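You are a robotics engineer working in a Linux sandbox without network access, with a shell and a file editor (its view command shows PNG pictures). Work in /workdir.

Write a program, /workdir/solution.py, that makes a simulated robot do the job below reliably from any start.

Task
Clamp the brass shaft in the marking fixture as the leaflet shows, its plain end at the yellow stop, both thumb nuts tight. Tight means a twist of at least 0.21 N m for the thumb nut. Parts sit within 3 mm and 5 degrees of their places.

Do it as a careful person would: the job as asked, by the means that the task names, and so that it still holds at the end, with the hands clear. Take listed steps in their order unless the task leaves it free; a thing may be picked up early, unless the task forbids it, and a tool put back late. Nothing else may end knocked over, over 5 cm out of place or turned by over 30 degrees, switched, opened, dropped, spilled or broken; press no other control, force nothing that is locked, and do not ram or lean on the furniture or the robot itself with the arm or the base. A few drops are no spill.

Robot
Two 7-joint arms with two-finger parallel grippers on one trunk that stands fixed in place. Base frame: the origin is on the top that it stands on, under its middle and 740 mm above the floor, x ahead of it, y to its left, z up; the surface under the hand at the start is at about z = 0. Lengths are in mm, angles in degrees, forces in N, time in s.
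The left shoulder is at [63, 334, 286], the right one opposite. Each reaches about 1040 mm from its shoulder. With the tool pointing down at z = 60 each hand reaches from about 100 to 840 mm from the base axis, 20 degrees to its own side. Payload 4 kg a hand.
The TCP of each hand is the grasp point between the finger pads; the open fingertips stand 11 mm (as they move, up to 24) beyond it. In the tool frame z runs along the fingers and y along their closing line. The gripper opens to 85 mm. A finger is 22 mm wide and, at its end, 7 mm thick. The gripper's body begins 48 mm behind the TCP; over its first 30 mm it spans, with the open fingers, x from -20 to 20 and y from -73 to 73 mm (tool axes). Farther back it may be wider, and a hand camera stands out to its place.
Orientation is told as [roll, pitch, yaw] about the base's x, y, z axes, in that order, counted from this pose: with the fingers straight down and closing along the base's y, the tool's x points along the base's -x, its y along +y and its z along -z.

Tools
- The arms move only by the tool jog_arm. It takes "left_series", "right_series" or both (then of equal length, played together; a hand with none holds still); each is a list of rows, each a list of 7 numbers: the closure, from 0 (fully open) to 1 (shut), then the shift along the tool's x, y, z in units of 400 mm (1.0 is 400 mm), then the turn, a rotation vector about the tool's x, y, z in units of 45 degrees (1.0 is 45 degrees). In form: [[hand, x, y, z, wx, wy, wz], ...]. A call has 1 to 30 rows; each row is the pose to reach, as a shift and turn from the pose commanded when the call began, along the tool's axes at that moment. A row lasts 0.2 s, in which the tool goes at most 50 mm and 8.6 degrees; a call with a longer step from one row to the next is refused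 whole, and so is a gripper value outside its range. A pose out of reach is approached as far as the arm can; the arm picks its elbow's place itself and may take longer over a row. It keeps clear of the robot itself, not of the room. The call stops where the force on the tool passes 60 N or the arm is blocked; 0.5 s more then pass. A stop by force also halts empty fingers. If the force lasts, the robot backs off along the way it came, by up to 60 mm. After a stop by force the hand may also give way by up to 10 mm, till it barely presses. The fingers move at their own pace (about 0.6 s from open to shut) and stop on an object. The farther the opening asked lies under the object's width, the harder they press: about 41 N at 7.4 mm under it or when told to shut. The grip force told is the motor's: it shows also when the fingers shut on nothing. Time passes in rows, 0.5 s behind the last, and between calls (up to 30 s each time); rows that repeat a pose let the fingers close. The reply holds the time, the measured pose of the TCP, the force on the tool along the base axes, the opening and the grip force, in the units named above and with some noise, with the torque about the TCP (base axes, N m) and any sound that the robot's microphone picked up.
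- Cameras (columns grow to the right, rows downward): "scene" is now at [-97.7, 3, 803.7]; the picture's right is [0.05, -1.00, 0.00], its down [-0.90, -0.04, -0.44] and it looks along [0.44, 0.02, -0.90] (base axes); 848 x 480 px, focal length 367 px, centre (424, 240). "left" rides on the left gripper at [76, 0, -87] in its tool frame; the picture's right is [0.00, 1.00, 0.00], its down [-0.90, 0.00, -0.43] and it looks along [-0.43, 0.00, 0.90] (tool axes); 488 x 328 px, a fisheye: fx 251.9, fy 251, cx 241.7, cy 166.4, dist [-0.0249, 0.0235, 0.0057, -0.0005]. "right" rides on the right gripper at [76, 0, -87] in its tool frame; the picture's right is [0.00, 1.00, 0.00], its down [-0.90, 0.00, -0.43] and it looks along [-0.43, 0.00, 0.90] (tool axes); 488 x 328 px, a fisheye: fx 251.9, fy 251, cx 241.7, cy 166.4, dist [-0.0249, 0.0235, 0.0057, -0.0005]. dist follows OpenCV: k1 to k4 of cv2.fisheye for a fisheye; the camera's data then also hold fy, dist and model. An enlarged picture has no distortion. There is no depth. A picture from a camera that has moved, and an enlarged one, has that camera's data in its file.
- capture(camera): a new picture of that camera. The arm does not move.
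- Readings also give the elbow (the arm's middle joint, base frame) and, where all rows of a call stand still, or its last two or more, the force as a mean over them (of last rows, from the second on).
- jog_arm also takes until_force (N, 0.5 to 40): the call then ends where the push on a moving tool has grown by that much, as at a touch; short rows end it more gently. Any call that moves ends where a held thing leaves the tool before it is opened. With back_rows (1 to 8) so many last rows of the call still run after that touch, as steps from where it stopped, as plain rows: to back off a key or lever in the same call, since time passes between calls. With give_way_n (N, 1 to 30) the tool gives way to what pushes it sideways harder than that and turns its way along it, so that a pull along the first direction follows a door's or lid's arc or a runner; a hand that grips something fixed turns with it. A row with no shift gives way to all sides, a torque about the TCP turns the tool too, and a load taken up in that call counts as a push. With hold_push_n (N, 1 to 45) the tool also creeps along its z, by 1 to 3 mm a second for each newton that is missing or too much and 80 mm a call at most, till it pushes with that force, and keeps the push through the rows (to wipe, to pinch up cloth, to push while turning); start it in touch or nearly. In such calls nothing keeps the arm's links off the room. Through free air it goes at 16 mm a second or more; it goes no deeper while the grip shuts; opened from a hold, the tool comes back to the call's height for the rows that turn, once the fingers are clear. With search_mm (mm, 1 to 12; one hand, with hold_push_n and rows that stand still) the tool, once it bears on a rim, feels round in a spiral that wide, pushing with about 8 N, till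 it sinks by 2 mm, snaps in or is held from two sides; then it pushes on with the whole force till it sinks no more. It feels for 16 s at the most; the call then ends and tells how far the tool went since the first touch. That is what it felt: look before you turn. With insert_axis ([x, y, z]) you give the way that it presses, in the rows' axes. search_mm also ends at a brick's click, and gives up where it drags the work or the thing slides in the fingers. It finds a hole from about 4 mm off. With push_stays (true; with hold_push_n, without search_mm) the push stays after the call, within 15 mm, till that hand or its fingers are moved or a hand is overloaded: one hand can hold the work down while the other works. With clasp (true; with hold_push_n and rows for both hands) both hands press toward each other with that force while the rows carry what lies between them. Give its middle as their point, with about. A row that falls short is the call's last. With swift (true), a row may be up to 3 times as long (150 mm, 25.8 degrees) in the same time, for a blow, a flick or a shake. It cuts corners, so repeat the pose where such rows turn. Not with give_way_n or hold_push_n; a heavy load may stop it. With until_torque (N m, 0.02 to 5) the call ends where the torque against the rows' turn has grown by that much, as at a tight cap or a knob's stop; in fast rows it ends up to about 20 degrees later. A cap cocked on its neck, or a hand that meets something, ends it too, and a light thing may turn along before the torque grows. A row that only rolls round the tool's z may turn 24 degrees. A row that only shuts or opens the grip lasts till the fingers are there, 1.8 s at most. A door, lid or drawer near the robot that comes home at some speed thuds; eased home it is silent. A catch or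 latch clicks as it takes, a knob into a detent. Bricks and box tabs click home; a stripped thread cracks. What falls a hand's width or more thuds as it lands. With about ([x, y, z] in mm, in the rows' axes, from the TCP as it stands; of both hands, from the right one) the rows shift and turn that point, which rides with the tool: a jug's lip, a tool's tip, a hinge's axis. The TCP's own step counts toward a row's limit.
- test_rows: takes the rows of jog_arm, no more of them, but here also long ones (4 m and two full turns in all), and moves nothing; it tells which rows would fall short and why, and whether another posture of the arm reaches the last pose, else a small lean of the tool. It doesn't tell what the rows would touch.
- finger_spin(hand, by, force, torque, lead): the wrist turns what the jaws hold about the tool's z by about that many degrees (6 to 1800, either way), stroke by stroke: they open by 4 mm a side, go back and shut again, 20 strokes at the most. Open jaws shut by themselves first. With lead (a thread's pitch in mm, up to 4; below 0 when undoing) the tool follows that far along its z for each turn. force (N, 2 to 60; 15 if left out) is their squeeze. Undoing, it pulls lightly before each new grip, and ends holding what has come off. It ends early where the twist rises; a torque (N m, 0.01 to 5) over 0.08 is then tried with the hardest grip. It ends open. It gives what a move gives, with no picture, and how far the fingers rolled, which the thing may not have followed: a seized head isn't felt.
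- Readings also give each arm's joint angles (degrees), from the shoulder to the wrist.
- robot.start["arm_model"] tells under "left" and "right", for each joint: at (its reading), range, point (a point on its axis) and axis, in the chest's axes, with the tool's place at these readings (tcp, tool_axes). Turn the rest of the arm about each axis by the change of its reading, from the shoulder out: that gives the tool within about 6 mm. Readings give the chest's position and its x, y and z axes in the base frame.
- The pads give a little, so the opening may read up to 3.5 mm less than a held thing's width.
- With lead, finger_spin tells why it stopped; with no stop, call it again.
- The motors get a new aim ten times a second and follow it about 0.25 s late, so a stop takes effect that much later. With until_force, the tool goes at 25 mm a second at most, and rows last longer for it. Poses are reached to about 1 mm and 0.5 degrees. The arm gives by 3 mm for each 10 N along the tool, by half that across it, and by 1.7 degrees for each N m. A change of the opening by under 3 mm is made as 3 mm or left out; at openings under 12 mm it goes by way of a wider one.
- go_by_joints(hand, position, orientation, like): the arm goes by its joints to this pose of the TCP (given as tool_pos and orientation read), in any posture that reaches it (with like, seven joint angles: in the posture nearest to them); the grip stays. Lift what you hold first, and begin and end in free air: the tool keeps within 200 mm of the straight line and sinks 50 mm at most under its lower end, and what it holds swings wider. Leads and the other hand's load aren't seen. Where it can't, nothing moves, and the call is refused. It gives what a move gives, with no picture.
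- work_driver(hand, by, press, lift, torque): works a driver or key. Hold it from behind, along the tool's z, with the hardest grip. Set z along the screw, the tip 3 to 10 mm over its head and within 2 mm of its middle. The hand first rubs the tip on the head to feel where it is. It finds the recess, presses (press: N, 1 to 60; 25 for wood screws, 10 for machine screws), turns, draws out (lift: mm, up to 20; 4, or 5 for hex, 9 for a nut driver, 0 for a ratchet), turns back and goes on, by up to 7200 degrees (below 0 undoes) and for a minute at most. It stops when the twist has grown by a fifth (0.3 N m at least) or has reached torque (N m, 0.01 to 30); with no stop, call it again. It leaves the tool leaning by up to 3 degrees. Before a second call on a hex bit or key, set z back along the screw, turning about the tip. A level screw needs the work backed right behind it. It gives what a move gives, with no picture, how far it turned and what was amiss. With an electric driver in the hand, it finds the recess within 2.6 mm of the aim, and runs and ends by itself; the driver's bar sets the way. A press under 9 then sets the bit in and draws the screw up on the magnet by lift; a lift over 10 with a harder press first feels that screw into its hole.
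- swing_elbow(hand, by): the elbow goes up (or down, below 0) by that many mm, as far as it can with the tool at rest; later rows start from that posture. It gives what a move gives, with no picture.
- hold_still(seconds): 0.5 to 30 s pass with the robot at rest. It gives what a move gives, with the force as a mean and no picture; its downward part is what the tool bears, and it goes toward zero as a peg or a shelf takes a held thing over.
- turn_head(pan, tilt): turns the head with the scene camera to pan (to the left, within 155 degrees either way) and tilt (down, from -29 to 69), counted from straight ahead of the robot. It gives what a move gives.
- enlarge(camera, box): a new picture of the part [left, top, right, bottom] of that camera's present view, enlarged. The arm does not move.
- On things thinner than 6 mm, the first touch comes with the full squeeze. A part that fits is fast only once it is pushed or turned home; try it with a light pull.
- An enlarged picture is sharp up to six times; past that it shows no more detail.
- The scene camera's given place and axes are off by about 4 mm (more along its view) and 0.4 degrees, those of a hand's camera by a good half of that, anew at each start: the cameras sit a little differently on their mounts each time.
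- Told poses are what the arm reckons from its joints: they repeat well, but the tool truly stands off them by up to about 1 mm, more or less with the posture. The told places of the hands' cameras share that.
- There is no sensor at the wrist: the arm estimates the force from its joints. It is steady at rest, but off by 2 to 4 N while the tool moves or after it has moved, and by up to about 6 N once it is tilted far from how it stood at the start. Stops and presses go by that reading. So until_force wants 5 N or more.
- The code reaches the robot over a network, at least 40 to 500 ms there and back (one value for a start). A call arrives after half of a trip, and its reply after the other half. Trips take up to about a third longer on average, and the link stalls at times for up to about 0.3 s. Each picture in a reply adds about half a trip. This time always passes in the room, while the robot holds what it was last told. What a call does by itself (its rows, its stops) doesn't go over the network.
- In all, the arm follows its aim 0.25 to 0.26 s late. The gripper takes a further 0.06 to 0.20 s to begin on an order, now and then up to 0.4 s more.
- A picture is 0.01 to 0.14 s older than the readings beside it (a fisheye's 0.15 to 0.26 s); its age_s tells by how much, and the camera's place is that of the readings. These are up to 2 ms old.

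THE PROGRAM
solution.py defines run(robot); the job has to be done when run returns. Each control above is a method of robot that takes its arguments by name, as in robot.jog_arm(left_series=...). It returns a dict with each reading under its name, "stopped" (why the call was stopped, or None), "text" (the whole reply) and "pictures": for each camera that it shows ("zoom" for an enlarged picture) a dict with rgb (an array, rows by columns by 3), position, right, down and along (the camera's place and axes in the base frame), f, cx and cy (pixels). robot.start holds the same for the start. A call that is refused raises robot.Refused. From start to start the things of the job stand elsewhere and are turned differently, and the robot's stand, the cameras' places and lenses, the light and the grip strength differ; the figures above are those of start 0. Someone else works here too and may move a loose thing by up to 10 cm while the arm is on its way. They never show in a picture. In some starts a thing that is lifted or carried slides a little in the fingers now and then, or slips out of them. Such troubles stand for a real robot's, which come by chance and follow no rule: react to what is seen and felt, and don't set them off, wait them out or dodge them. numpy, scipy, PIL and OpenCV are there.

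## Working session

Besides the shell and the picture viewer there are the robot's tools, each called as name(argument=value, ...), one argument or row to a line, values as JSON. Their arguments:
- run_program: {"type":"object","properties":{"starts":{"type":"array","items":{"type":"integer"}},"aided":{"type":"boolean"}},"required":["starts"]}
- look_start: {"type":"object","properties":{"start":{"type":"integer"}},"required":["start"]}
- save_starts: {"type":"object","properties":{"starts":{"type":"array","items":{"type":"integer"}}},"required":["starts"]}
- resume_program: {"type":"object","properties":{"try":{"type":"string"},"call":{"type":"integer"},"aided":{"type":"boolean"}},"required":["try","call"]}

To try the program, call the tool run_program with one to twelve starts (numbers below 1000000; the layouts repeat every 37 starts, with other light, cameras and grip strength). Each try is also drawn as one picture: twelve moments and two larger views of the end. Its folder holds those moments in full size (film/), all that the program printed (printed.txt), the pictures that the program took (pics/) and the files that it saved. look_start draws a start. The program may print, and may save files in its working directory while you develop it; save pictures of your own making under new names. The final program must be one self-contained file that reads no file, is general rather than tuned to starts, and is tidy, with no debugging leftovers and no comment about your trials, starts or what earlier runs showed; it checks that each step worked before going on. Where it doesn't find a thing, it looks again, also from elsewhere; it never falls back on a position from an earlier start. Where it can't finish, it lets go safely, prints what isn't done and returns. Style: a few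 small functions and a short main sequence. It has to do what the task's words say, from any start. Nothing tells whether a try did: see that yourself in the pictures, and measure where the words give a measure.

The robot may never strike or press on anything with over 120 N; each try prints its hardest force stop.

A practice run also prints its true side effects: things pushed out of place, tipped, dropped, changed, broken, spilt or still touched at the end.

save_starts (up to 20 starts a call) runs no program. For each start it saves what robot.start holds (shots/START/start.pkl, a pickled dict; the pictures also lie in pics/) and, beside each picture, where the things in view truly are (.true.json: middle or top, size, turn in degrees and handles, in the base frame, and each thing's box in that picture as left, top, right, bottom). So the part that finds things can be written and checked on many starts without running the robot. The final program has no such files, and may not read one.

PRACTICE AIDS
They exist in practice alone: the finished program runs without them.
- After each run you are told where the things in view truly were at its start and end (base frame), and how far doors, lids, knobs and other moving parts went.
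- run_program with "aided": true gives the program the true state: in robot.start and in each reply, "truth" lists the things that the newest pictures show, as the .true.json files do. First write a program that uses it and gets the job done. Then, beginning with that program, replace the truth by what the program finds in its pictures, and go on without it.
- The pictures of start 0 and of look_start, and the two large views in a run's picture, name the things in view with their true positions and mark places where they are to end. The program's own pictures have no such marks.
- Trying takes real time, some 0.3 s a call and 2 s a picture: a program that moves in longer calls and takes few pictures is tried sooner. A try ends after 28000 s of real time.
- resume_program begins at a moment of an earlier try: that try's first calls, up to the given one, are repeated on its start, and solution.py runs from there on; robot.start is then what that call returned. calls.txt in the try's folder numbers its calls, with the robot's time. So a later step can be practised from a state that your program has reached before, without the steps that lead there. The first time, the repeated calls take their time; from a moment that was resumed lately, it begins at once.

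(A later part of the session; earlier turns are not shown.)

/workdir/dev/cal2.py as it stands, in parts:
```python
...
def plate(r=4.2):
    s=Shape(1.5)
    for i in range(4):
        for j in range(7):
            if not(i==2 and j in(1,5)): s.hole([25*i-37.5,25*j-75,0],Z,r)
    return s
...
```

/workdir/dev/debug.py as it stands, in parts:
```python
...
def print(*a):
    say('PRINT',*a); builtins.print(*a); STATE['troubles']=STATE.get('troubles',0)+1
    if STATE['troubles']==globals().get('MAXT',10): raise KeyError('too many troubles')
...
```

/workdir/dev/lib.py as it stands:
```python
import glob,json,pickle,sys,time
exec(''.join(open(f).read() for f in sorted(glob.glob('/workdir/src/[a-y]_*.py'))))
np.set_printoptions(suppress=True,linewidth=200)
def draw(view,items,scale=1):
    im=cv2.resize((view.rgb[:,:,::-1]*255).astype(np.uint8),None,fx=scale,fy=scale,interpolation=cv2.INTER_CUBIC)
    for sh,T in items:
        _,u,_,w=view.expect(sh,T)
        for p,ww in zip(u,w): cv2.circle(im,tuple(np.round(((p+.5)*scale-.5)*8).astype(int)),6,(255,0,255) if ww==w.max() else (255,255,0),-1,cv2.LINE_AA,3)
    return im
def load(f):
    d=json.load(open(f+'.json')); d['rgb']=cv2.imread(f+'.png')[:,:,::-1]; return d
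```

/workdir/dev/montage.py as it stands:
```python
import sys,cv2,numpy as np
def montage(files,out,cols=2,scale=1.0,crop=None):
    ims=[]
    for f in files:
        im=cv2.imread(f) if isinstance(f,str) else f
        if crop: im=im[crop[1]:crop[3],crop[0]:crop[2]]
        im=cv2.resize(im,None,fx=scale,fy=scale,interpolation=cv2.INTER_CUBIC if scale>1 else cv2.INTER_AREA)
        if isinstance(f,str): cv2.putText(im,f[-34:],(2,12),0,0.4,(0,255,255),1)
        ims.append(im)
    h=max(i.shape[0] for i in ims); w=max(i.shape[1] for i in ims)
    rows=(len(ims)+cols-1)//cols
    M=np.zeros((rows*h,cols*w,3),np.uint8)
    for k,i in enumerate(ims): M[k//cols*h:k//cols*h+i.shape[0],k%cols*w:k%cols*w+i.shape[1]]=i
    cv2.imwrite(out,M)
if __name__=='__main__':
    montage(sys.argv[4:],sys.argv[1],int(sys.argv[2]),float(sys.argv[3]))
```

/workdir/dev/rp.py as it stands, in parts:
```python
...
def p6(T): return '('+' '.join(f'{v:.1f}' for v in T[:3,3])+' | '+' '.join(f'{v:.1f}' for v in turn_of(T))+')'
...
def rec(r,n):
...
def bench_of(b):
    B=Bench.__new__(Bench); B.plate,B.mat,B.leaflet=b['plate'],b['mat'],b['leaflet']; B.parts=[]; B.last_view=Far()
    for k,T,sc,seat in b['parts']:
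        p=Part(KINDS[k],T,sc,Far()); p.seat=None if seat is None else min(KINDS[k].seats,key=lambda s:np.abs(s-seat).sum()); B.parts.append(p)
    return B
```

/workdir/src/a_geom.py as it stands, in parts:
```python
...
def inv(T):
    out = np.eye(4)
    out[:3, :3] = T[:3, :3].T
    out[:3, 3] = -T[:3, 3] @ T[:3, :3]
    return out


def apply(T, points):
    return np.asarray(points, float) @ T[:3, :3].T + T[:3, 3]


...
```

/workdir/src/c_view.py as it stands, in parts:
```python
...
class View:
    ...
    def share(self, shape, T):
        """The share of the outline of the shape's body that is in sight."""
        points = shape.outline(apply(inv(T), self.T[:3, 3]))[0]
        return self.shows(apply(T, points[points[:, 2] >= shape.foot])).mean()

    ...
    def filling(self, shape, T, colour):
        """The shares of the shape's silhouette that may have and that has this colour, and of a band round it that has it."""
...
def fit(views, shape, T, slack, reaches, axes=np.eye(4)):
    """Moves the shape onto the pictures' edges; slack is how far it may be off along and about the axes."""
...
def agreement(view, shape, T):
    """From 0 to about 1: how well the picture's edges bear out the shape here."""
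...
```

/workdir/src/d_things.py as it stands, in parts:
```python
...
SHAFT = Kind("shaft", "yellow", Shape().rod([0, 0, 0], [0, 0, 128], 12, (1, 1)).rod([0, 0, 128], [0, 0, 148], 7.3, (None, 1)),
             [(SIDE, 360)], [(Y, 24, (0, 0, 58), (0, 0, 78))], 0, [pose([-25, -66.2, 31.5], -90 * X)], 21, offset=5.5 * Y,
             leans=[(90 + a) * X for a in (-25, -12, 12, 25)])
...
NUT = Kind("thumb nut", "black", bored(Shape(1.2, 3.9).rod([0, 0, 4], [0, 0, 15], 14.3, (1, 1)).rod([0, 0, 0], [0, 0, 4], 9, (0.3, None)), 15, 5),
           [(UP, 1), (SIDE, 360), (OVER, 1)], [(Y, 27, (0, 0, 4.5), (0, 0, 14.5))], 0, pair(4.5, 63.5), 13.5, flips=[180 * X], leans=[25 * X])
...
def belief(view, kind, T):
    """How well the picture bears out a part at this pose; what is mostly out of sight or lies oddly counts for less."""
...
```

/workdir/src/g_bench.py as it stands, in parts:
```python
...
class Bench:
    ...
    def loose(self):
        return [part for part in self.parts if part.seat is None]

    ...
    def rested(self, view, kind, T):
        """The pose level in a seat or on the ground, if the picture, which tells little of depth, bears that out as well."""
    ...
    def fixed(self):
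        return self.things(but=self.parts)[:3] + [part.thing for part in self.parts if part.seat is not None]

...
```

run_program(
  starts=[13,19,22,26,27,28],
  aided=true,
)

```text
start 13: the program ran to its end; ended at 1297 s after 558 calls; force stops 0; side effects: none; picture: runs/038_start13/film.png
truly, at the start (base frame, mm): end stop middle [227.0, -100.0, 26.0], turned 12.0 degrees; turned brass shaft middle [296.0, -336.0, 12.0], turned -1.0 degrees; vee block middle [88.0, -63.0, 21.0], turned 31.0 degrees; heel post middle [413.0, -13.0, 27.0], turned -133.0 degrees; clamp strap middle [287.0, -599.0, 8.0], turned -109.0 degrees; thick washer middle [255.0, -381.0, 18.0], turned -90.0 degrees; vee block middle [410.0, 181.0, 21.0], turned -64.0 degrees; heel post middle [230.0, -167.0, 27.0], turned 113.0 degrees; clamp strap middle [180.0, -555.0, 8.0], turned -27.0 degrees; thick washer middle [303.0, -403.0, 9.0], turned -86.0 degrees; thumb nut middle [212.0, -443.0, 8.0], turned -14.0 degrees; thumb nut middle [239.0, -513.0, 14.0], turned -148.0 degrees; leaflet middle [562.0, -170.0, 133.0], turned -94.0 degrees
truly, at the end (base frame, mm): end stop middle [280.0, -281.0, 33.0], turned -90.0 degrees; turned brass shaft middle [280.0, -198.0, 49.0], turned -90.0 degrees; vee block middle [280.0, -155.0, 28.0], turned -90.0 degrees; heel post middle [343.0, -255.0, 34.0], turned -117.0 degrees; clamp strap middle [311.0, -155.0, 68.0], turned -90.0 degrees; thick washer middle [308.0, -155.0, 78.0], turned -90.0 degrees; vee block middle [280.0, -255.0, 28.0], turned -90.0 degrees; heel post middle [343.0, -155.0, 34.0], turned 113.0 degrees; clamp strap middle [311.0, -255.0, 68.0], turned -90.0 degrees; thick washer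 middle [309.0, -255.0, 78.0], turned -85.0 degrees; thumb nut middle [309.0, -155.0, 88.0], turned -1.0 degrees; thumb nut middle [309.0, -255.0, 88.0], turned 165.0 degrees
The shaft is clamped and both thumb nuts are tight.

start 19: the program ran to its end; ended at 1343 s after 665 calls; force stops 0; side effects: none; picture: runs/038_start19/film.png
truly, at the start (base frame, mm): end stop middle [200.0, 81.0, 26.0], turned -25.0 degrees; turned brass shaft middle [380.0, -393.0, 17.0], turned 12.0 degrees; vee block middle [430.0, -201.0, 21.0], turned -8.0 degrees; heel post middle [145.0, -58.0, 27.0], turned 90.0 degrees; clamp strap middle [175.0, -472.0, 8.0], turned 69.0 degrees; thick washer middle [269.0, -397.0, 9.0], turned -94.0 degrees; vee block middle [441.0, 23.0, 21.0], turned -17.0 degrees; heel post middle [416.0, -268.0, 27.0], turned -91.0 degrees; clamp strap middle [155.0, -585.0, 8.0], turned -161.0 degrees; thick washer middle [255.0, -437.0, 18.0], turned -90.0 degrees; thumb nut middle [347.0, -489.0, 14.0], turned 35.0 degrees; thumb nut middle [286.0, -478.0, 14.0], turned -2.0 degrees; leaflet middle [591.0, -238.0, 133.0], turned -93.0 degrees
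truly, at the end (base frame, mm): end stop middle [280.0, -281.0, 33.0], turned -90.0 degrees; turned brass shaft middle [280.0, -198.0, 49.0], turned -90.0 degrees; vee block middle [280.0, -155.0, 28.0], turned 90.0 degrees; heel post middle [343.0, -255.0, 34.0], turned 15.0 degrees; clamp strap middle [311.0, -156.0, 68.0], turned -90.0 degrees; thick washer middle [309.0, -155.0, 78.0], turned -97.0 degrees; vee block middle [280.0, -255.0, 28.0], turned -90.0 degrees; heel post middle [343.0, -155.0, 34.0], turned -91.0 degrees; clamp strap middle [311.0, -256.0, 68.0], turned -90.0 degrees; thick washer middle [309.0, -255.0, 78.0], turned -86.0 degrees; thumb nut middle [309.0, -155.0, 88.0], turned 159.0 degrees; thumb nut middle [309.0, -255.0, 88.0], turned -57.0 degrees
Trying again: the right arm did not arrive (stopped in row 7 (right hand): the held thing left the tool; the commanded pose is now the measured one).
Trying again: the left arm did not arrive (stopped in row 4 (left hand): the held thing left the tool; the commanded pose is now the measured one).
The shaft is clamped and both thumb nuts are tight.

start 22: the program ran to its end; ended at 1428 s after 594 calls; force stops 0; side effects: none; picture: runs/038_start22/film.png
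truly, at the start (base frame, mm): end stop middle [176.0, 37.0, 26.0], turned -43.0 degrees; turned brass shaft middle [326.0, -223.0, 22.0], turned 95.0 degrees; vee block middle [158.0, 232.0, 21.0], turned -3.0 degrees; heel post middle [425.0, 60.0, 27.0], turned 138.0 degrees; clamp strap middle [386.0, -297.0, 8.0], turned -3.0 degrees; thick washer middle [284.0, -79.0, 9.0], turned -65.0 degrees; vee block middle [414.0, 3.0, 21.0], turned -153.0 degrees; heel post middle [432.0, 249.0, 27.0], turned 157.0 degrees; clamp strap middle [532.0, -209.0, 8.0], turned -60.0 degrees; thick washer middle [259.0, -153.0, 13.0], turned -88.0 degrees; thumb nut middle [170.0, -114.0, 8.0], turned 103.0 degrees; thumb nut middle [205.0, -281.0, 8.0], turned -127.0 degrees; leaflet middle [603.0, 93.0, 133.0], turned -87.0 degrees
truly, at the end (base frame, mm): end stop middle [280.0, 19.0, 33.0], turned -90.0 degrees; turned brass shaft middle [280.0, 102.0, 49.0], turned -90.0 degrees; vee block middle [280.0, 45.0, 28.0], turned 90.0 degrees; heel post middle [343.0, 145.0, 34.0], turned 138.0 degrees; clamp strap middle [311.0, 145.0, 68.0], turned -90.0 degrees; thick washer middle [309.0, 45.0, 78.0], turned -67.0 degrees; vee block middle [280.0, 145.0, 28.0], turned -90.0 degrees; heel post middle [343.0, 45.0, 34.0], turned 157.0 degrees; clamp strap middle [311.0, 44.0, 68.0], turned -90.0 degrees; thick washer middle [309.0, 145.0, 78.0], turned -76.0 degrees; thumb nut middle [309.0, 45.0, 88.0], turned 64.0 degrees; thumb nut middle [309.0, 145.0, 88.0], turned -171.0 degrees
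Trying again: no way was found to bring the shaft to its place.
Trying again: the washer has shifted too far in the fingers.
The shaft is clamped and both thumb nuts are tight.

start 26: the program ran to its end; ended at 1775 s after 846 calls; force stops 0; side effects: none; picture: runs/038_start26/film.png
truly, at the start (base frame, mm): end stop middle [44.0, -92.0, 26.0], turned -80.0 degrees; turned brass shaft middle [275.0, -413.0, 23.0], turned -90.0 degrees; vee block middle [395.0, 13.0, 21.0], turned -72.0 degrees; heel post middle [130.0, -59.0, 27.0], turned 103.0 degrees; clamp strap middle [158.0, -547.0, 8.0], turned 0.0 degrees; thick washer middle [211.0, -347.0, 9.0], turned -84.0 degrees; vee block middle [372.0, -222.0, 21.0], turned 132.0 degrees; heel post middle [178.0, 91.0, 27.0], turned -153.0 degrees; clamp strap middle [364.0, -371.0, 8.0], turned 73.0 degrees; thick washer middle [216.0, -396.0, 13.0], turned -116.0 degrees; thumb nut middle [108.0, -448.0, 8.0], turned 176.0 degrees; thumb nut middle [186.0, -495.0, 15.0], turned -149.0 degrees; leaflet middle [547.0, -114.0, 133.0], turned -95.0 degrees
truly, at the end (base frame, mm): end stop middle [230.0, -231.0, 33.0], turned -90.0 degrees; turned brass shaft middle [230.0, -147.0, 49.0], turned -90.0 degrees; vee block middle [230.0, -205.0, 28.0], turned -90.0 degrees; heel post middle [293.0, -205.0, 34.0], turned 101.0 degrees; clamp strap middle [262.0, -105.0, 68.0], turned -90.0 degrees; thick washer middle [258.0, -205.0, 78.0], turned -82.0 degrees; vee block middle [230.0, -105.0, 28.0], turned 90.0 degrees; heel post middle [293.0, -105.0, 34.0], turned -154.0 degrees; clamp strap middle [262.0, -205.0, 68.0], turned -90.0 degrees; thick washer middle [259.0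, -105.0, 78.0], turned -104.0 degrees; thumb nut middle [259.0, -105.0, 88.0], turned 114.0 degrees; thumb nut middle [259.0, -205.0, 88.0], turned -83.0 degrees
Trying again: the right arm did not arrive (stopped in row 8 (right hand): the held thing left the tool; the commanded pose is now the measured one).
Trying again: the right arm did not arrive (stopped in row 4 (right hand): the held thing left the tool; the commanded pose is now the measured one).
Trying again: the right arm did not arrive (stopped in row 6 (right hand): the held thing left the tool; the commanded pose is now the measured one).
The shaft is clamped and both thumb nuts are tight.

start 27: the program ran to its end; ended at 1543 s after 757 calls; force stops 0; side effects: none; picture: runs/038_start27/film.png
truly, at the start (base frame, mm): end stop middle [206.0, 337.0, 10.0], turned -50.0 degrees; turned brass shaft middle [440.0, -174.0, 12.0], turned -119.0 degrees; vee block middle [435.0, 445.0, 21.0], turned 29.0 degrees; heel post middle [259.0, 567.0, 27.0], turned 104.0 degrees; clamp strap middle [458.0, 12.0, 8.0], turned 1.0 degrees; thick washer middle [275.0, 12.0, 9.0], turned -52.0 degrees; vee block middle [450.0, 216.0, 21.0], turned -176.0 degrees; heel post middle [152.0, 377.0, 27.0], turned -132.0 degrees; clamp strap middle [171.0, 59.0, 8.0], turned -166.0 degrees; thick washer middle [261.0, -77.0, 9.0], turned -89.0 degrees; thumb nut middle [284.0, -195.0, 14.0], turned -180.0 degrees; thumb nut middle [167.0, -193.0, 8.0], turned 53.0 degrees; leaflet middle [599.0, 218.0, 133.0], turned -88.0 degrees
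truly, at the end (base frame, mm): end stop middle [280.0, 118.0, 33.0], turned 90.0 degrees; turned brass shaft middle [280.0, 202.0, 49.0], turned -90.0 degrees; vee block middle [280.0, 245.0, 28.0], turned 90.0 degrees; heel post middle [342.0, 145.0, 34.0], turned 103.0 degrees; clamp strap middle [311.0, 245.0, 68.0], turned -89.0 degrees; thick washer middle [310.0, 244.0, 78.0], turned -45.0 degrees; vee block middle [280.0, 145.0, 28.0], turned 90.0 degrees; heel post middle [342.0, 245.0, 34.0], turned -132.0 degrees; clamp strap middle [311.0, 145.0, 68.0], turned -90.0 degrees; thick washer middle [310.0, 145.0, 78.0], turned -90.0 degrees; thumb nut middle [309.0, 245.0, 88.0], turned 175.0 degrees; thumb nut middle [309.0, 145.0, 88.0], turned 13.0 degrees
Trying again: the right arm did not arrive (stopped in row 4 (right hand): the held thing left the tool; the commanded pose is now the measured one).
Trying again: the right arm did not arrive (stopped in row 3 (right hand): the held thing left the tool; the commanded pose is now the measured one).
Trying again: the thumb nut could not be made out.
The shaft is clamped and both thumb nuts are tight.

start 28: the program ran to its end; ended at 1402 s after 616 calls; force stops 0; side effects: none; picture: runs/038_start28/film.png
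truly, at the start (base frame, mm): end stop middle [168.0, 280.0, 26.0], turned -60.0 degrees; turned brass shaft middle [275.0, -213.0, 23.0], turned -90.0 degrees; vee block middle [159.0, 410.0, 21.0], turned -6.0 degrees; heel post middle [53.0, 133.0, 27.0], turned 80.0 degrees; clamp strap middle [345.0, -331.0, 8.0], turned -53.0 degrees; thick washer middle [226.0, -136.0, 9.0], turned -91.0 degrees; vee block middle [376.0, 159.0, 21.0], turned 127.0 degrees; heel post middle [419.0, 341.0, 27.0], turned 8.0 degrees; clamp strap middle [353.0, -232.0, 8.0], turned 79.0 degrees; thick washer middle [221.0, -224.0, 9.0], turned -80.0 degrees; thumb nut middle [114.0, -266.0, 8.0], turned 94.0 degrees; thumb nut middle [151.0, -382.0, 8.0], turned -83.0 degrees; leaflet middle [535.0, 6.0, 133.0], turned -97.0 degrees
truly, at the end (base frame, mm): end stop middle [230.0, -31.0, 33.0], turned 90.0 degrees; turned brass shaft middle [230.0, 53.0, 49.0], turned -90.0 degrees; vee block middle [230.0, 95.0, 28.0], turned -90.0 degrees; heel post middle [293.0, -5.0, 34.0], turned 5.0 degrees; clamp strap middle [261.0, -6.0, 68.0], turned -90.0 degrees; vee block middle [230.0, -5.0, 28.0], turned 90.0 degrees; heel post middle [292.0, 95.0, 34.0], turned 7.0 degrees; clamp strap middle [262.0, 95.0, 68.0], turned -90.0 degrees; thumb nut middle [259.0, -5.0, 88.0], turned -33.0 degrees; thumb nut middle [259.0, 95.0, 88.0], turned -177.0 degrees
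The shaft is clamped and both thumb nuts are tight.
```

```bash
cd /workdir; for s in 13 19 22 26 27 28; do echo == $s; grep -E "PRINT|end real|BLOCKED|NOGO|FEEL|thud" runs/038_start$s/log.txt | cut -c1-150; done
```

```text
== 13
[174s c84] FEEL moved [  0.5   2.1 -10.7]
[786s c468] FEEL moved [-0.1 -0.5 -5. ]
[1284s c553] PRINT The shaft is clamped and both thumb nuts are tight.
[1297s c558] end real 1897 cpu 197 ['556260', '304020']
== 19
[246s c150] FEEL moved [-0.6  0.2 -9.7]
[596s c383] FEEL moved [ -3.    0.8 -13.1]
[922s c492] NOGO from (347.0 -488.4 78.6 | 127.2 -127.4 -0.0) [-19.4  25.5  12.7 127.  -11.5  28.5 -49.1] to (309.2 -154.2 155.7 | 127.1 -127.4 -0.0) 
[922s c492] PRINT Trying again: the right arm did not arrive (stopped in row 7 (right hand): the held thing left the tool; the commanded pose is now t
[1074s c597] NOGO from (461.7 59.6 27.7 | -173.9 46.4 0.2) [ 23.9  45.7 -15.6  97.8  17.8  39.1 -19. ] to (461.7 59.6 72.7 | -173.9 46.4 0.2) 4 at (46
[1074s c597] PRINT Trying again: the left arm did not arrive (stopped in row 4 (left hand): the held thing left the tool; the commanded pose is now th
[1331s c660] PRINT The shaft is clamped and both thumb nuts are tight.
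[1343s c665] end real 2114 cpu 200 ['567008', '288024']
== 22
[480s c269] PRINT Trying again: no way was found to bring the shaft to its place.
[714s c390] FEEL moved [  0.1   0.4 -18.2]
[772s c423] PRINT Trying again: the washer has shifted too far in the fingers.
[1419s c591] PRINT The shaft is clamped and both thumb nuts are tight.
[1428s c594] end real 2092 cpu 192 ['556328', '279624']
== 26
[392s c211] FEEL moved [ -0.9  -0.4 -10. ]
[801s c447] FEEL moved [ -1.3   0.  -18.3]
[957s c539] BLOCKED the left arm found no clear path (163.6 558.2 330.8 | -151.1 -97.4 -0.5) (217.5 -397.5 145.2 | 148.4 -85.7 19.5)
[1345s c670] NOGO from (112.1 -454.6 75.6 | -139.6 80.0 37.8) [-63.1  30.5   0.3 135.5   2.7  44.1   1.3] to (104.2 -117.7 61.3 | 161.0 43.2 -43.2) 17
[1345s c670] PRINT Trying again: the right arm did not arrive (stopped in row 8 (right hand): the held thing left the tool; the commanded pose is now 
[1398s c712] NOGO from (18.7 -504.8 29.7 | -93.7 122.5 25.4) [-90.1  41.5  19.3 128.8 -16.1  43.2  17.9] to (18.7 -504.8 74.7 | -93.7 122.5 25.4) 4 at
[1398s c712] PRINT Trying again: the right arm did not arrive (stopped in row 4 (right hand): the held thing left the tool; the commanded pose is now 
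[1457s c756] jog_arm stopped: stopped in row 6 (right hand): the held thing left the tool; the commanded pose is now the measured one | heard: thud, t
[1457s c756] NOGO from (17.1 -495.6 74.2 | -39.0 145.5 10.3) [-108.1   32.6   24.5  134.3  -29.1   49.5    8.1] to (409.9 161.5 53.7 | -117.1 -67.5 -6
[1457s c756] PRINT Trying again: the right arm did not arrive (stopped in row 6 (right hand): the held thing left the tool; the commanded pose is now 
[1759s c842] PRINT The shaft is clamped and both thumb nuts are tight.
[1775s c846] end real 2697 cpu 253 ['541472', '445732']
== 27
[129s c65] NOGO from (203.2 343.0 26.9 | 155.5 -90.2 -0.0) [  72.6   70.   -18.2   39.7   17.9   72.3 -144.9] to (203.2 343.0 71.9 | 155.5 -90.2 -0.0)
[129s c65] PRINT Trying again: the right arm did not arrive (stopped in row 4 (right hand): the held thing left the tool; the commanded pose is now th
[560s c345] NOGO from (455.5 15.7 28.1 | 125.5 128.6 -0.4) [ 34.4  48.8 -11.5  88.7  12.9  44.   40. ] to (455.5 15.7 73.1 | 125.5 128.6 -0.4) 3 at (4
[560s c345] PRINT Trying again: the right arm did not arrive (stopped in row 3 (right hand): the held thing left the tool; the commanded pose is now t
[718s c445] FEEL moved [  0.4   0.  -33.6]
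[1228s c664] PRINT Trying again: the thumb nut could not be made out.
[1529s c752] PRINT The shaft is clamped and both thumb nuts are tight.
[1543s c757] end real 2340 cpu 265 ['544352', '274896']
== 28
[169s c83] FEEL moved [ 0.3 -0.4 -9.4]
[600s c340] FEEL moved [ -2.4   2.2 -34. ]
[738s c417] FEEL moved [ -1.2  -0.7 -17.7]
[1111s c545] BLOCKED the left arm found no clear path (160.6 557.8 330.6 | 150.6 98.2 -0.2) (154.3 -379.7 140.1 | 168.8 45.2 -22.2)
[1390s c612] PRINT The shaft is clamped and both thumb nuts are tight.
[1402s c616] end real 2029 cpu 184 ['548916', '355024']
```

View /workdir/runs/038_start28/film.png

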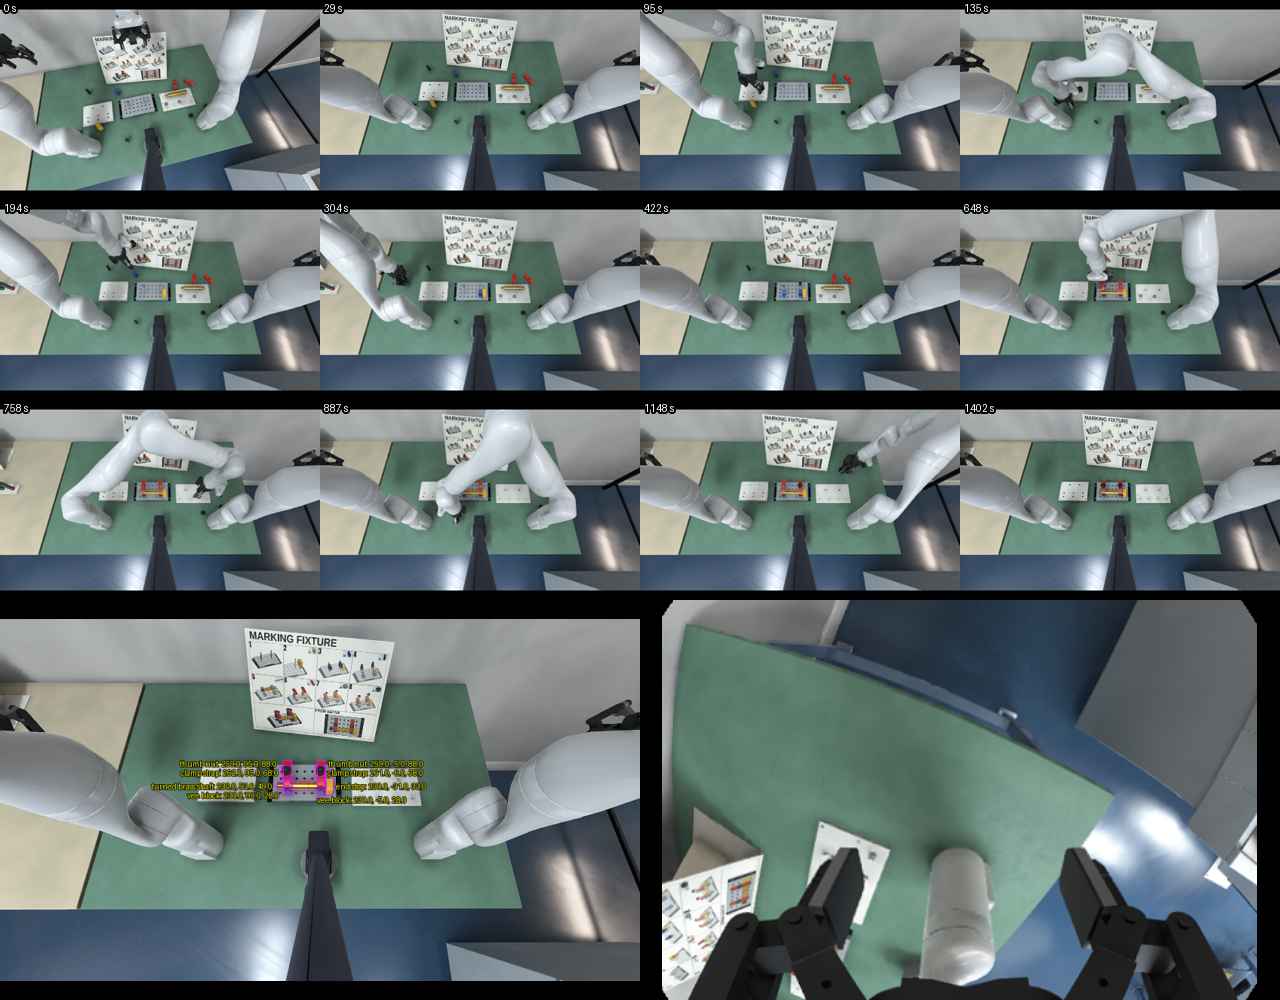

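```bash
cd /workdir; dev/lf 038_start22 215 310 200 | head -50; echo ....; dev/lf 038_start22 400 450 220 | head -30
```

```text
c218 v032_hold slip (0.2 -0.5 0 | 0.1 0 -0.1) a1.08 w17.9 plate (0.4 0.4 0.1 | 0 0 0) post(344.3 145.6 79.7 T0 s0.98) seat left w18 c0.6 L0/0 TRUE[-1.3 -0.6 -1.7]T0
c221 v033_hold slip (0 0.5 0.1 | 0 0 0) a1.09 w17.9 plate (-0.1 -0.3 -0.1 | 0 0 0) post(344.5 145.2 50.6 T0 s0.98) seat left w18 c0.6 L0/0 TRUE[-1.5 -0.2 -1.6]T0
c223 touch left 1.3 moved [ -0.5 -0.5 -14.3] dF [ 0.3 -0.2 3.6]
c227 v034_spot post(344.3 145.0 36.3 T0 s0.92)
c227 confirm post(344.3 145.0 36.3 T0 s0.92) SEATED TRUE[-1.3 -0. -2.3]T0
c227 FILL shaft
c227 plan shaft(324.9 -224.6 17.1 T94 s0.78) seat right w24 c5.4 L4/0 TRUE[1.1 1.6 4.9]T5
c238 v035_spot strap(385.7 -296.5 7.8 T2 s0.91) nut(168.9 -115.5 9.1 T0 s0.82) shaft(324.4 -221.7 21.7 T95 s0.80)
c238 plan shaft(324.4 -221.7 21.7 T95 s0.80) seat right w24 c6.4 L10/15 TRUE[ 1.6 -1.3 0.3]T5
c244 v036_spot strap(385.3 -296.5 9.0 T0 s0.94) shaft(324.5 -221.7 22.8 T94 s0.80)
c244 plan shaft(324.5 -221.7 22.8 T94 s0.80) seat right w24 c5.7 L11/15 TRUE[ 1.5 -1.3 -0.8]T5
c247 touch left -0.3 moved [ 0.2 0.1 -6.6] dF [ 1. -0.3 -0.4]
c251 v037_hold slip (0.2 0.1 -0.2 | -0.1 0 0.4) a0.81 w24.2 shaft(324.7 -222.2 68.0 T94 s0.80) seat right w24 c2.2 L15/15 TRUE[ 0.3 -0.8 -1. ]T5
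c256 v038_hold slip (2.2 0.5 1.2 | 0 1.4 -0.2) a0.68 w24.2 plate (-1.2 1.9 -0.2 | 0 0 0) shaft(281.5 110.8 105.7 T89 s0.80) seat right w24 c0.6 L14/14 TRUE[-0.5 -0.8 0.3]T2
c259 v039_hold slip (0.4 -0.2 -0.4 | 0 0.1 -0.1) a0.74 w24.2 plate (-0.2 -0.2 0 | 0 0 0) shaft(280.4 110.6 76.2 T90 s0.80) seat right w24 c0.6 L13/13 TRUE[-0.4 -1.6 -0.2]T1
c262 touch left -0.6 moved [ -0.9 -0.2 -19.3] dF [ 1. -0.2 1.6]
c263 touch left 5.1 moved [ 0.2 -7. 1.2] dF [-1.4 1.3 -0.8]
c265 touch left 1.3 moved [ 0.4 0.6 -7.6] dF [0.5 2.2 2.7]
c269 v040_spot shaft(281.0 108.7 55.8 T86 s0.60)
c269 confirm shaft(280.9 103.7 50.7 T90 s0.58) loose (-0.1 0.3 -6.1 | -0.1 0.1 90.1) TRUE[-0.9 -1.7 -1.7]T1
c269 PRINT Trying again: no way was found to bring the shaft to its place.
c284 v041_spot nut(201.3 -279.4 8.8 T0 s0.97) strap(525.4 -204.2 8.7 T0 s0.96) strap(381.4 -293.6 8.7 T0 s0.96) nut(165.6 -113.0 8.8 T0 s0.93) washer(276.5 -76.5 14.0 T25 s0.85) washer(253.9 -151.1 14
c293 v044_spot shaft(281.4 101.5 51.4 T90 s0.83)
c293 surveyed; leaflet (503.4 92.1 0 | 0 0 2.7) [[603.0, 93.0, 133.0]]
c293 FILL strap
c293 plan strap(525.4 -204.2 8.7 T0 s0.96) seat right w22 c3.7 L0/0 TRUE[ 6.6 -4.8 -0.7]T0
c303 v045_spot strap(533.3 -207.8 7.4 T0 s0.85)
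c303 plan strap(533.3 -207.8 7.4 T0 s0.85) seat right w22 c2.7 L0/0 TRUE[-1.3 -1.2 0.6]T0
c308 v046_spot strap(533.2 -207.7 7.7 T0 s0.94)
c308 plan strap(533.2 -207.7 7.7 T0 s0.94) seat right w22 c2.6 L0/0 TRUE[-1.2 -1.3 0.3]T0
c310 touch left -0.2 moved [ 0.3 0. -6.4] dF [ 0.4 -0.9 -1. ]
....
c407 v064_spot nut(173.8 -119.1 14.0 T0 s0.85) washer(259.8 -154.3 13.0 T0 s0.78)
c407 plan washer(259.8 -154.3 13.0 T0 s0.78) seat left w22 c1.5 L0/0 TRUE[-0.8 1.3 0. ]T26
c413 v065_spot washer(259.9 -154.4 14.2 T7 s0.88)
c413 plan washer(259.9 -154.4 14.2 T7 s0.88) seat left w22 c1.4 L0/8 TRUE[-0.9 1.4 -1.2]T26
c419 touch left -0.2 moved [-0.2 0.1 -6.7] dF [-0.2 0.2 -1.1]
c423 v066_hold slip (-0.1 -0.7 -0.4 | 0 -17.3 0) a0.94 w21.8 washer(260.4 -154.1 59.4 T25 s0.88) seat left w22 c1.4 L18/25 TRUE[-1.4 1.1 -1.4]T25
c423 PRINT Trying again: the washer has shifted too far in the fingers.
c428 touch left 21.6 moved [ 0.6 0.3 -44.8] dF [1.4 1. 1.1]
c446 v067_spot nut(203.6 -281.7 7.9 T0 s1.00) washer(257.0 -153.3 13.2 T25 s0.74)
```

```bash
cd /workdir; dev/lf 038_start27 585 745 200 | head -70
```

```text
c593 v093_spot nut(284.2 -196.6 15.4 T90 s0.73)
c593 plan nut(284.2 -196.6 15.4 T90 s0.73) ASIDE right w27 c-0.9 L52/38 TRUE[-0.2 1.6 -1.4]T90
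c597 v094_spot nut(284.1 -202.0 15.2 T90 s0.74)
c597 plan nut(284.1 -202.0 15.2 T90 s0.74) ASIDE right w27 c-0.8 L30/60 TRUE[-0.1 7. -1.2]T90
c603 v095_spot nut(282.3 -193.4 15.3 T90 s0.84)
c603 plan nut(282.3 -193.4 15.3 T90 s0.84) ASIDE right w27 c-0.5 L53/38 TRUE[ 1.7 -1.6 -1.3]T90
c608 v096_spot nut(283.9 -196.2 15.4 T90 s0.72)
c608 plan nut(283.9 -196.2 15.4 T90 s0.72) ASIDE right w27 c-0.8 L52/38 TRUE[ 0.1 1.2 -1.4]T90
c612 v097_spot nut(284.0 -201.5 15.2 T90 s0.77)
c612 plan nut(284.0 -201.5 15.2 T90 s0.77) ASIDE right w27 c-0.8 L30/60 TRUE[ 0. 6.5 -1.2]T90
c617 v098_spot nut(282.3 -193.2 15.3 T90 s0.84)
c617 plan nut(282.3 -193.2 15.3 T90 s0.84) ASIDE right w27 c-0.5 L53/38 TRUE[ 1.7 -1.8 -1.3]T90
c622 v099_spot nut(284.0 -196.1 15.4 T90 s0.75)
c622 plan nut(284.0 -196.1 15.4 T90 s0.75) ASIDE right w27 c-0.9 L52/38 TRUE[-0. 1.1 -1.4]T90
c626 v100_spot nut(284.2 -201.3 15.3 T90 s0.75)
c626 plan nut(284.2 -201.3 15.3 T90 s0.75) ASIDE right w27 c-0.8 L30/60 TRUE[-0.2 6.3 -1.3]T90
c631 v101_spot nut(282.4 -193.6 15.3 T90 s0.84)
c631 plan nut(282.4 -193.6 15.3 T90 s0.84) ASIDE right w27 c-0.2 L53/38 TRUE[ 1.6 -1.4 -1.3]T90
c636 v102_spot nut(284.0 -196.1 15.4 T90 s0.75)
c636 plan nut(284.0 -196.1 15.4 T90 s0.75) ASIDE right w27 c-0.8 L52/38 TRUE[-0. 1.1 -1.4]T90
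c640 v103_spot nut(284.1 -201.4 15.2 T90 s0.74)
c640 plan nut(284.1 -201.4 15.2 T90 s0.74) ASIDE right w27 c-0.8 L30/60 TRUE[-0.1 6.4 -1.2]T90
c645 v104_spot nut(282.2 -193.4 15.3 T90 s0.86)
c645 plan nut(282.2 -193.4 15.3 T90 s0.86) ASIDE right w27 c-0.2 L53/38 TRUE[ 1.8 -1.6 -1.3]T90
c650 v105_spot nut(283.9 -195.9 15.4 T90 s0.73)
c650 plan nut(283.9 -195.9 15.4 T90 s0.73) ASIDE right w27 c-0.8 L52/38 TRUE[ 0.1 0.9 -1.4]T90
c654 v106_spot nut(283.9 -201.1 15.2 T90 s0.76)
c654 plan nut(283.9 -201.1 15.2 T90 s0.76) ASIDE right w27 c-0.8 L30/60 TRUE[ 0.1 6.1 -1.2]T90
c659 v107_spot nut(282.2 -193.3 15.3 T90 s0.85)
c659 plan nut(282.2 -193.3 15.3 T90 s0.85) ASIDE right w27 c-0.5 L53/38 TRUE[ 1.8 -1.7 -1.3]T90
c664 v108_spot nut(284.1 -196.0 15.4 T90 s0.73)
c664 PRINT Trying again: the thumb nut could not be made out.
c668 plan nut(284.1 -196.0 15.4 T90 s0.73) ASIDE right w27 c1.7 L52/38 TRUE[-0.1 1. -1.4]T90
c672 v109_spot nut(284.1 -195.9 15.4 T90 s0.74)
c672 plan nut(284.1 -195.9 15.4 T90 s0.74) ASIDE right w27 c1.7 L52/38 TRUE[-0.1 0.9 -1.4]T90
c676 v110_spot nut(283.9 -201.1 15.2 T90 s0.75)
c676 plan nut(283.9 -201.1 15.2 T90 s0.75) ASIDE right w27 c-0.3 L30/60 TRUE[ 0.1 6.1 -1.2]T90
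c681 v111_spot nut(282.3 -193.4 15.3 T90 s0.85)
c681 plan nut(282.3 -193.4 15.3 T90 s0.85) ASIDE right w27 c2.0 L53/38 TRUE[ 1.7 -1.6 -1.3]T90
c687 v112_spot nut(284.1 -196.0 15.4 T90 s0.73)
c687 plan nut(284.1 -196.0 15.4 T90 s0.73) ASIDE right w27 c1.6 L52/38 TRUE[-0.1 1. -1.4]T90
c691 v113_spot nut(284.1 -197.7 15.2 T90 s0.73)
c691 plan nut(284.1 -197.7 15.2 T90 s0.73) ASIDE right w27 c1.6 L52/38 TRUE[-0.1 2.7 -1.2]T90
c697 touch left 0 moved [-0.2 0.4 -5.8] dF [ 1.3 -1.1 0.5]
c701 v114_hold slip (0.5 0.2 1.4 | 0 10.0 0) a0.61 w27.2 nut(283.8 -197.4 58.7 T80 s0.73) ASIDE right w27 c1.6 L62/28 TRUE[ 0.2 2.4 -0.7]T90
c705 v115_hold slip (-0.5 -1.8 -0.1 | 0.1 0 -0.1) a0.66 w27.2 nut(459.0 -78.2 39.0 T0 s0.73) ASIDE right w27 c1.6 L62/28 TRUE[ 0. -1.8 -3. ]T10
c707 touch left 5.9 moved [ -0.4 -0.9 -11.8] dF [-1.4 -1. 1.2]
c711 v116_spot nut(455.7 -80.5 8.9 T0 s0.80)
c711 confirm nut(455.7 -80.5 8.9 T0 s0.80) loose (3.9 -1.7 0 | 0 0 -2.0) TRUE[ 1.3 -1.5 -0.9]T0
c711 plan nut(455.7 -80.5 8.9 T0 s0.80) seat right w27 c1.9 L0/0 TRUE[ 1.3 -1.5 -0.9]T0
c717 v117_spot nut(456.3 -80.4 8.9 T0 s0.78)
c717 plan nut(456.3 -80.4 8.9 T0 s0.78) seat right w27 c1.4 L0/0 TRUE[ 0.7 -1.6 -0.9]T0
c721 v118_spot nut(456.1 -80.2 8.9 T0 s0.83)
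c721 plan nut(456.1 -80.2 8.9 T0 s0.83) seat right w27 c1.4 L0/0 TRUE[ 0.9 -1.8 -0.9]T0
c727 touch left 0.2 moved [ 0.1 0.2 -5.5] dF [-1.4 0.4 -0.1]
c731 v119_hold slip (0.3 -1.8 -0.6 | 0 -0.1 0) a0.84 w26.8 nut(455.7 -78.3 54.7 T0 s0.83) seat right w27 c0.7 L0/0 TRUE[ 1.3 -1.7 -1.7]T0
c736 v120_hold slip (0.3 0.1 -0.1 | 0 0 0) a0.86 w26.8 plate (-2.3 2.5 -0.2 | 0 0 0) nut(311.4 244.5 136.6 T0 s0.83) seat right w27 c0.7 L0/0 TRUE[ 0.6 -1.5 -2.6]T0
c739 v121_hold slip (-0.2 -0.2 0.1 | 0 0 -0.1) a0.80 w26.8 plate (0.1 0 0 | 0 0 0) nut(308.2 245.6 107.7 T0 s0.83) seat right w27 c0.7 L0/0 TRUE[ 0.8 -1.6 -2.7]T0
c744 touch left 2.8 moved [ 0.2 -0.4 -10. ] dF [ 0. -1.7 3.9]
c745 finger_spin stopped: None | fingers rolled: 870.0 strokes: 6 [161.7, 557.7, 329.8] [308.8, 245.0, 113.7]
c745 spin 900 0.3 left 5.0
```

```bash
cd /workdir; R=runs/038_start27; dev/py dev/montage.py /tmp/m.png 3 0.7 $R/v102*.jpg $R/v103*.jpg $R/v104*.jpg runs/038_start22/v040*.jpg runs/038_start22/v064*.jpg runs/038_start22/v065*.jpg
```

```text
(no output)
```

View /tmp/m.png

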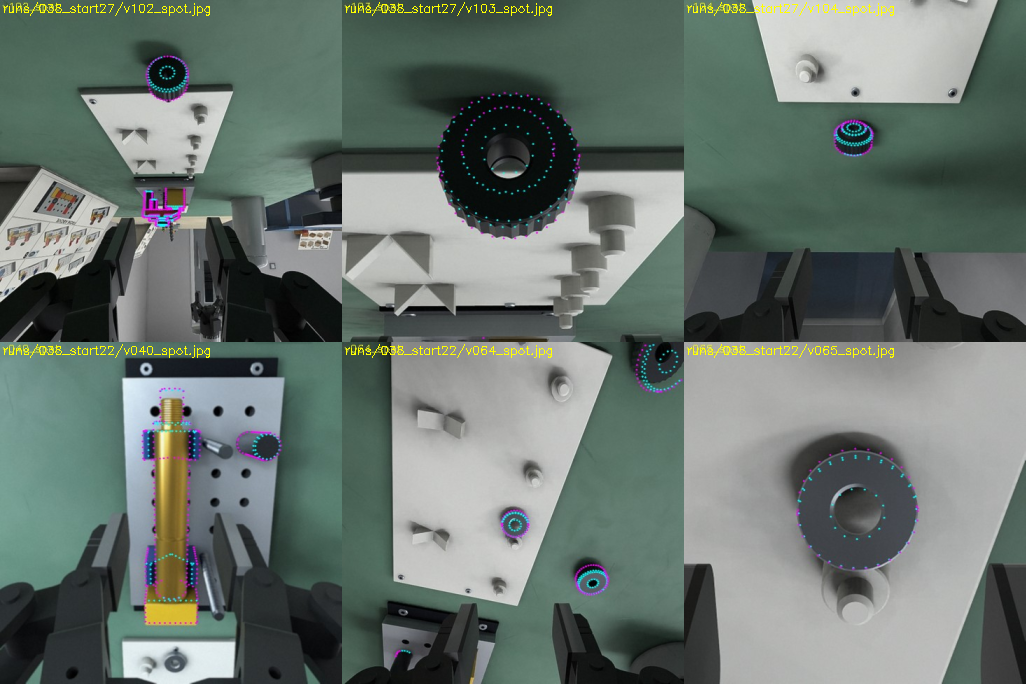

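```bash
cd /workdir; dev/py - <<'E'
from rp import *
np.set_printoptions(precision=2)
for n in (93,94,95,97,100,102,103,104,110,113):
    D,arms,v=rec('038_start27',n); B=bench_of(D['before']); v.things=v.robot+B.fixed(); p=[p for p in B.loose() if p.kind is NUT][0]; out=[]
    for flip in NUT.flips:
        T=fit([v],NUT.shape,p.T@flip,[5,5,5,4,4,10],(5,4,3,2,1,1,.5)); R=B.rested(v,NUT,T)
        out.append(f"z{T[:3,2]} m{apply(T,NUT.shape.middle).round(1)} a{agreement(v,NUT.shape,T):.2f} b{belief(v,NUT,T):.2f}/{belief(v,NUT,R):.2f}")
    print(n,' | '.join(out))
D,arms,v=rec('038_start22',40); B=bench_of(D['after']); v.things=v.robot+B.fixed(); T=B.plate@SHAFT.seats[0]
for reaches in ((5,4,3,2,1,1,.5),(2,1,1,.5),()):
    F=fit([v],SHAFT.shape,T,[5,5,5,4,4,10],reaches); print(reaches,p6(inv(T)@F),round(agreement(v,SHAFT.shape,F),2),np.round(v.filling(SHAFT.shape,F,'yellow'),2),round(belief(v,SHAFT,F),2), v.share(SHAFT.shape,F))
E
```

```text
93 z[ 0.   -1.    0.01] m[ 284.2 -196.7   15.5] a0.73 b0.73/0.72 | z[ 0.06  1.   -0.01] m[ 285.2 -191.1   15. ] a0.09 b0.24/0.23
94 z[ 0.01 -1.    0.01] m[ 284.  -197.4   15. ] a0.76 b0.74/0.73 | z[-0.01  1.   -0.02] m[ 284.1 -200.5   14.7] a0.78 b0.76/0.75
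95 z[0.01 1.   0.  ] m[ 282.3 -197.2   15.5] a0.85 b0.84/0.84 | z[ 0.02 -1.   -0.01] m[ 282.5 -202.2   16. ] a0.20 b0.22/0.23
97 z[ 0.   -1.    0.01] m[ 284.  -197.2   15.1] a0.77 b0.76/0.75 | z[-0.01  1.   -0.02] m[ 284.  -200.3   14.8] a0.79 b0.77/0.77
100 z[ 0.01 -1.    0.01] m[ 284.1 -197.    15.2] a0.77 b0.76/0.76 | z[-0.01  1.   -0.02] m[ 284.2 -200.    14.9] a0.78 b0.76/0.76
102 z[ 0.   -1.    0.01] m[ 284.  -196.5   15.7] a0.76 b0.75/0.74 | z[-0.01  1.   -0.  ] m[ 282.  -192.2   15.1] a0.03 b0.24/0.23
103 z[ 0.01 -1.    0.01] m[ 284.1 -197.2   15.2] a0.76 b0.75/0.75 | z[-0.01  1.   -0.02] m[ 284.1 -200.3   14.9] a0.77 b0.76/0.75
104 z[ 0.01  1.   -0.  ] m[ 282.1 -197.2   15.6] a0.87 b0.85/0.85 | z[ 0.04 -1.   -0.  ] m[ 282.5 -201.9   16.1] a0.24 b0.25/0.25
110 z[ 0.   -1.    0.01] m[ 283.9 -197.1   15.2] a0.76 b0.75/0.76 | z[-0.01  1.   -0.02] m[ 283.9 -200.2   14.9] a0.77 b0.76/0.77
113 z[ 0.01 -1.    0.01] m[ 284.1 -197.    14.9] a0.77 b0.76/0.75 | z[-0.01  1.   -0.02] m[ 284.1 -200.1   14.7] a0.76 b0.76/0.76
(5, 4, 3, 2, 1, 1, 0.5) (-0.3 -0.3 -0.7 | -0.7 0.2 0.1) 0.58 [0.99 0.99 0.18] 0.58 0.9396551724137931
(2, 1, 1, 0.5) (-0.2 -0.3 -0.7 | -0.7 0.1 0.1) 0.58 [0.99 0.99 0.18] 0.58 0.9396551724137931
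() (0.0 0.0 0.0 | 0.0 0.0 0.0) 0.45 [0.99 0.99 0.16] 0.51 0.9367588932806324
```

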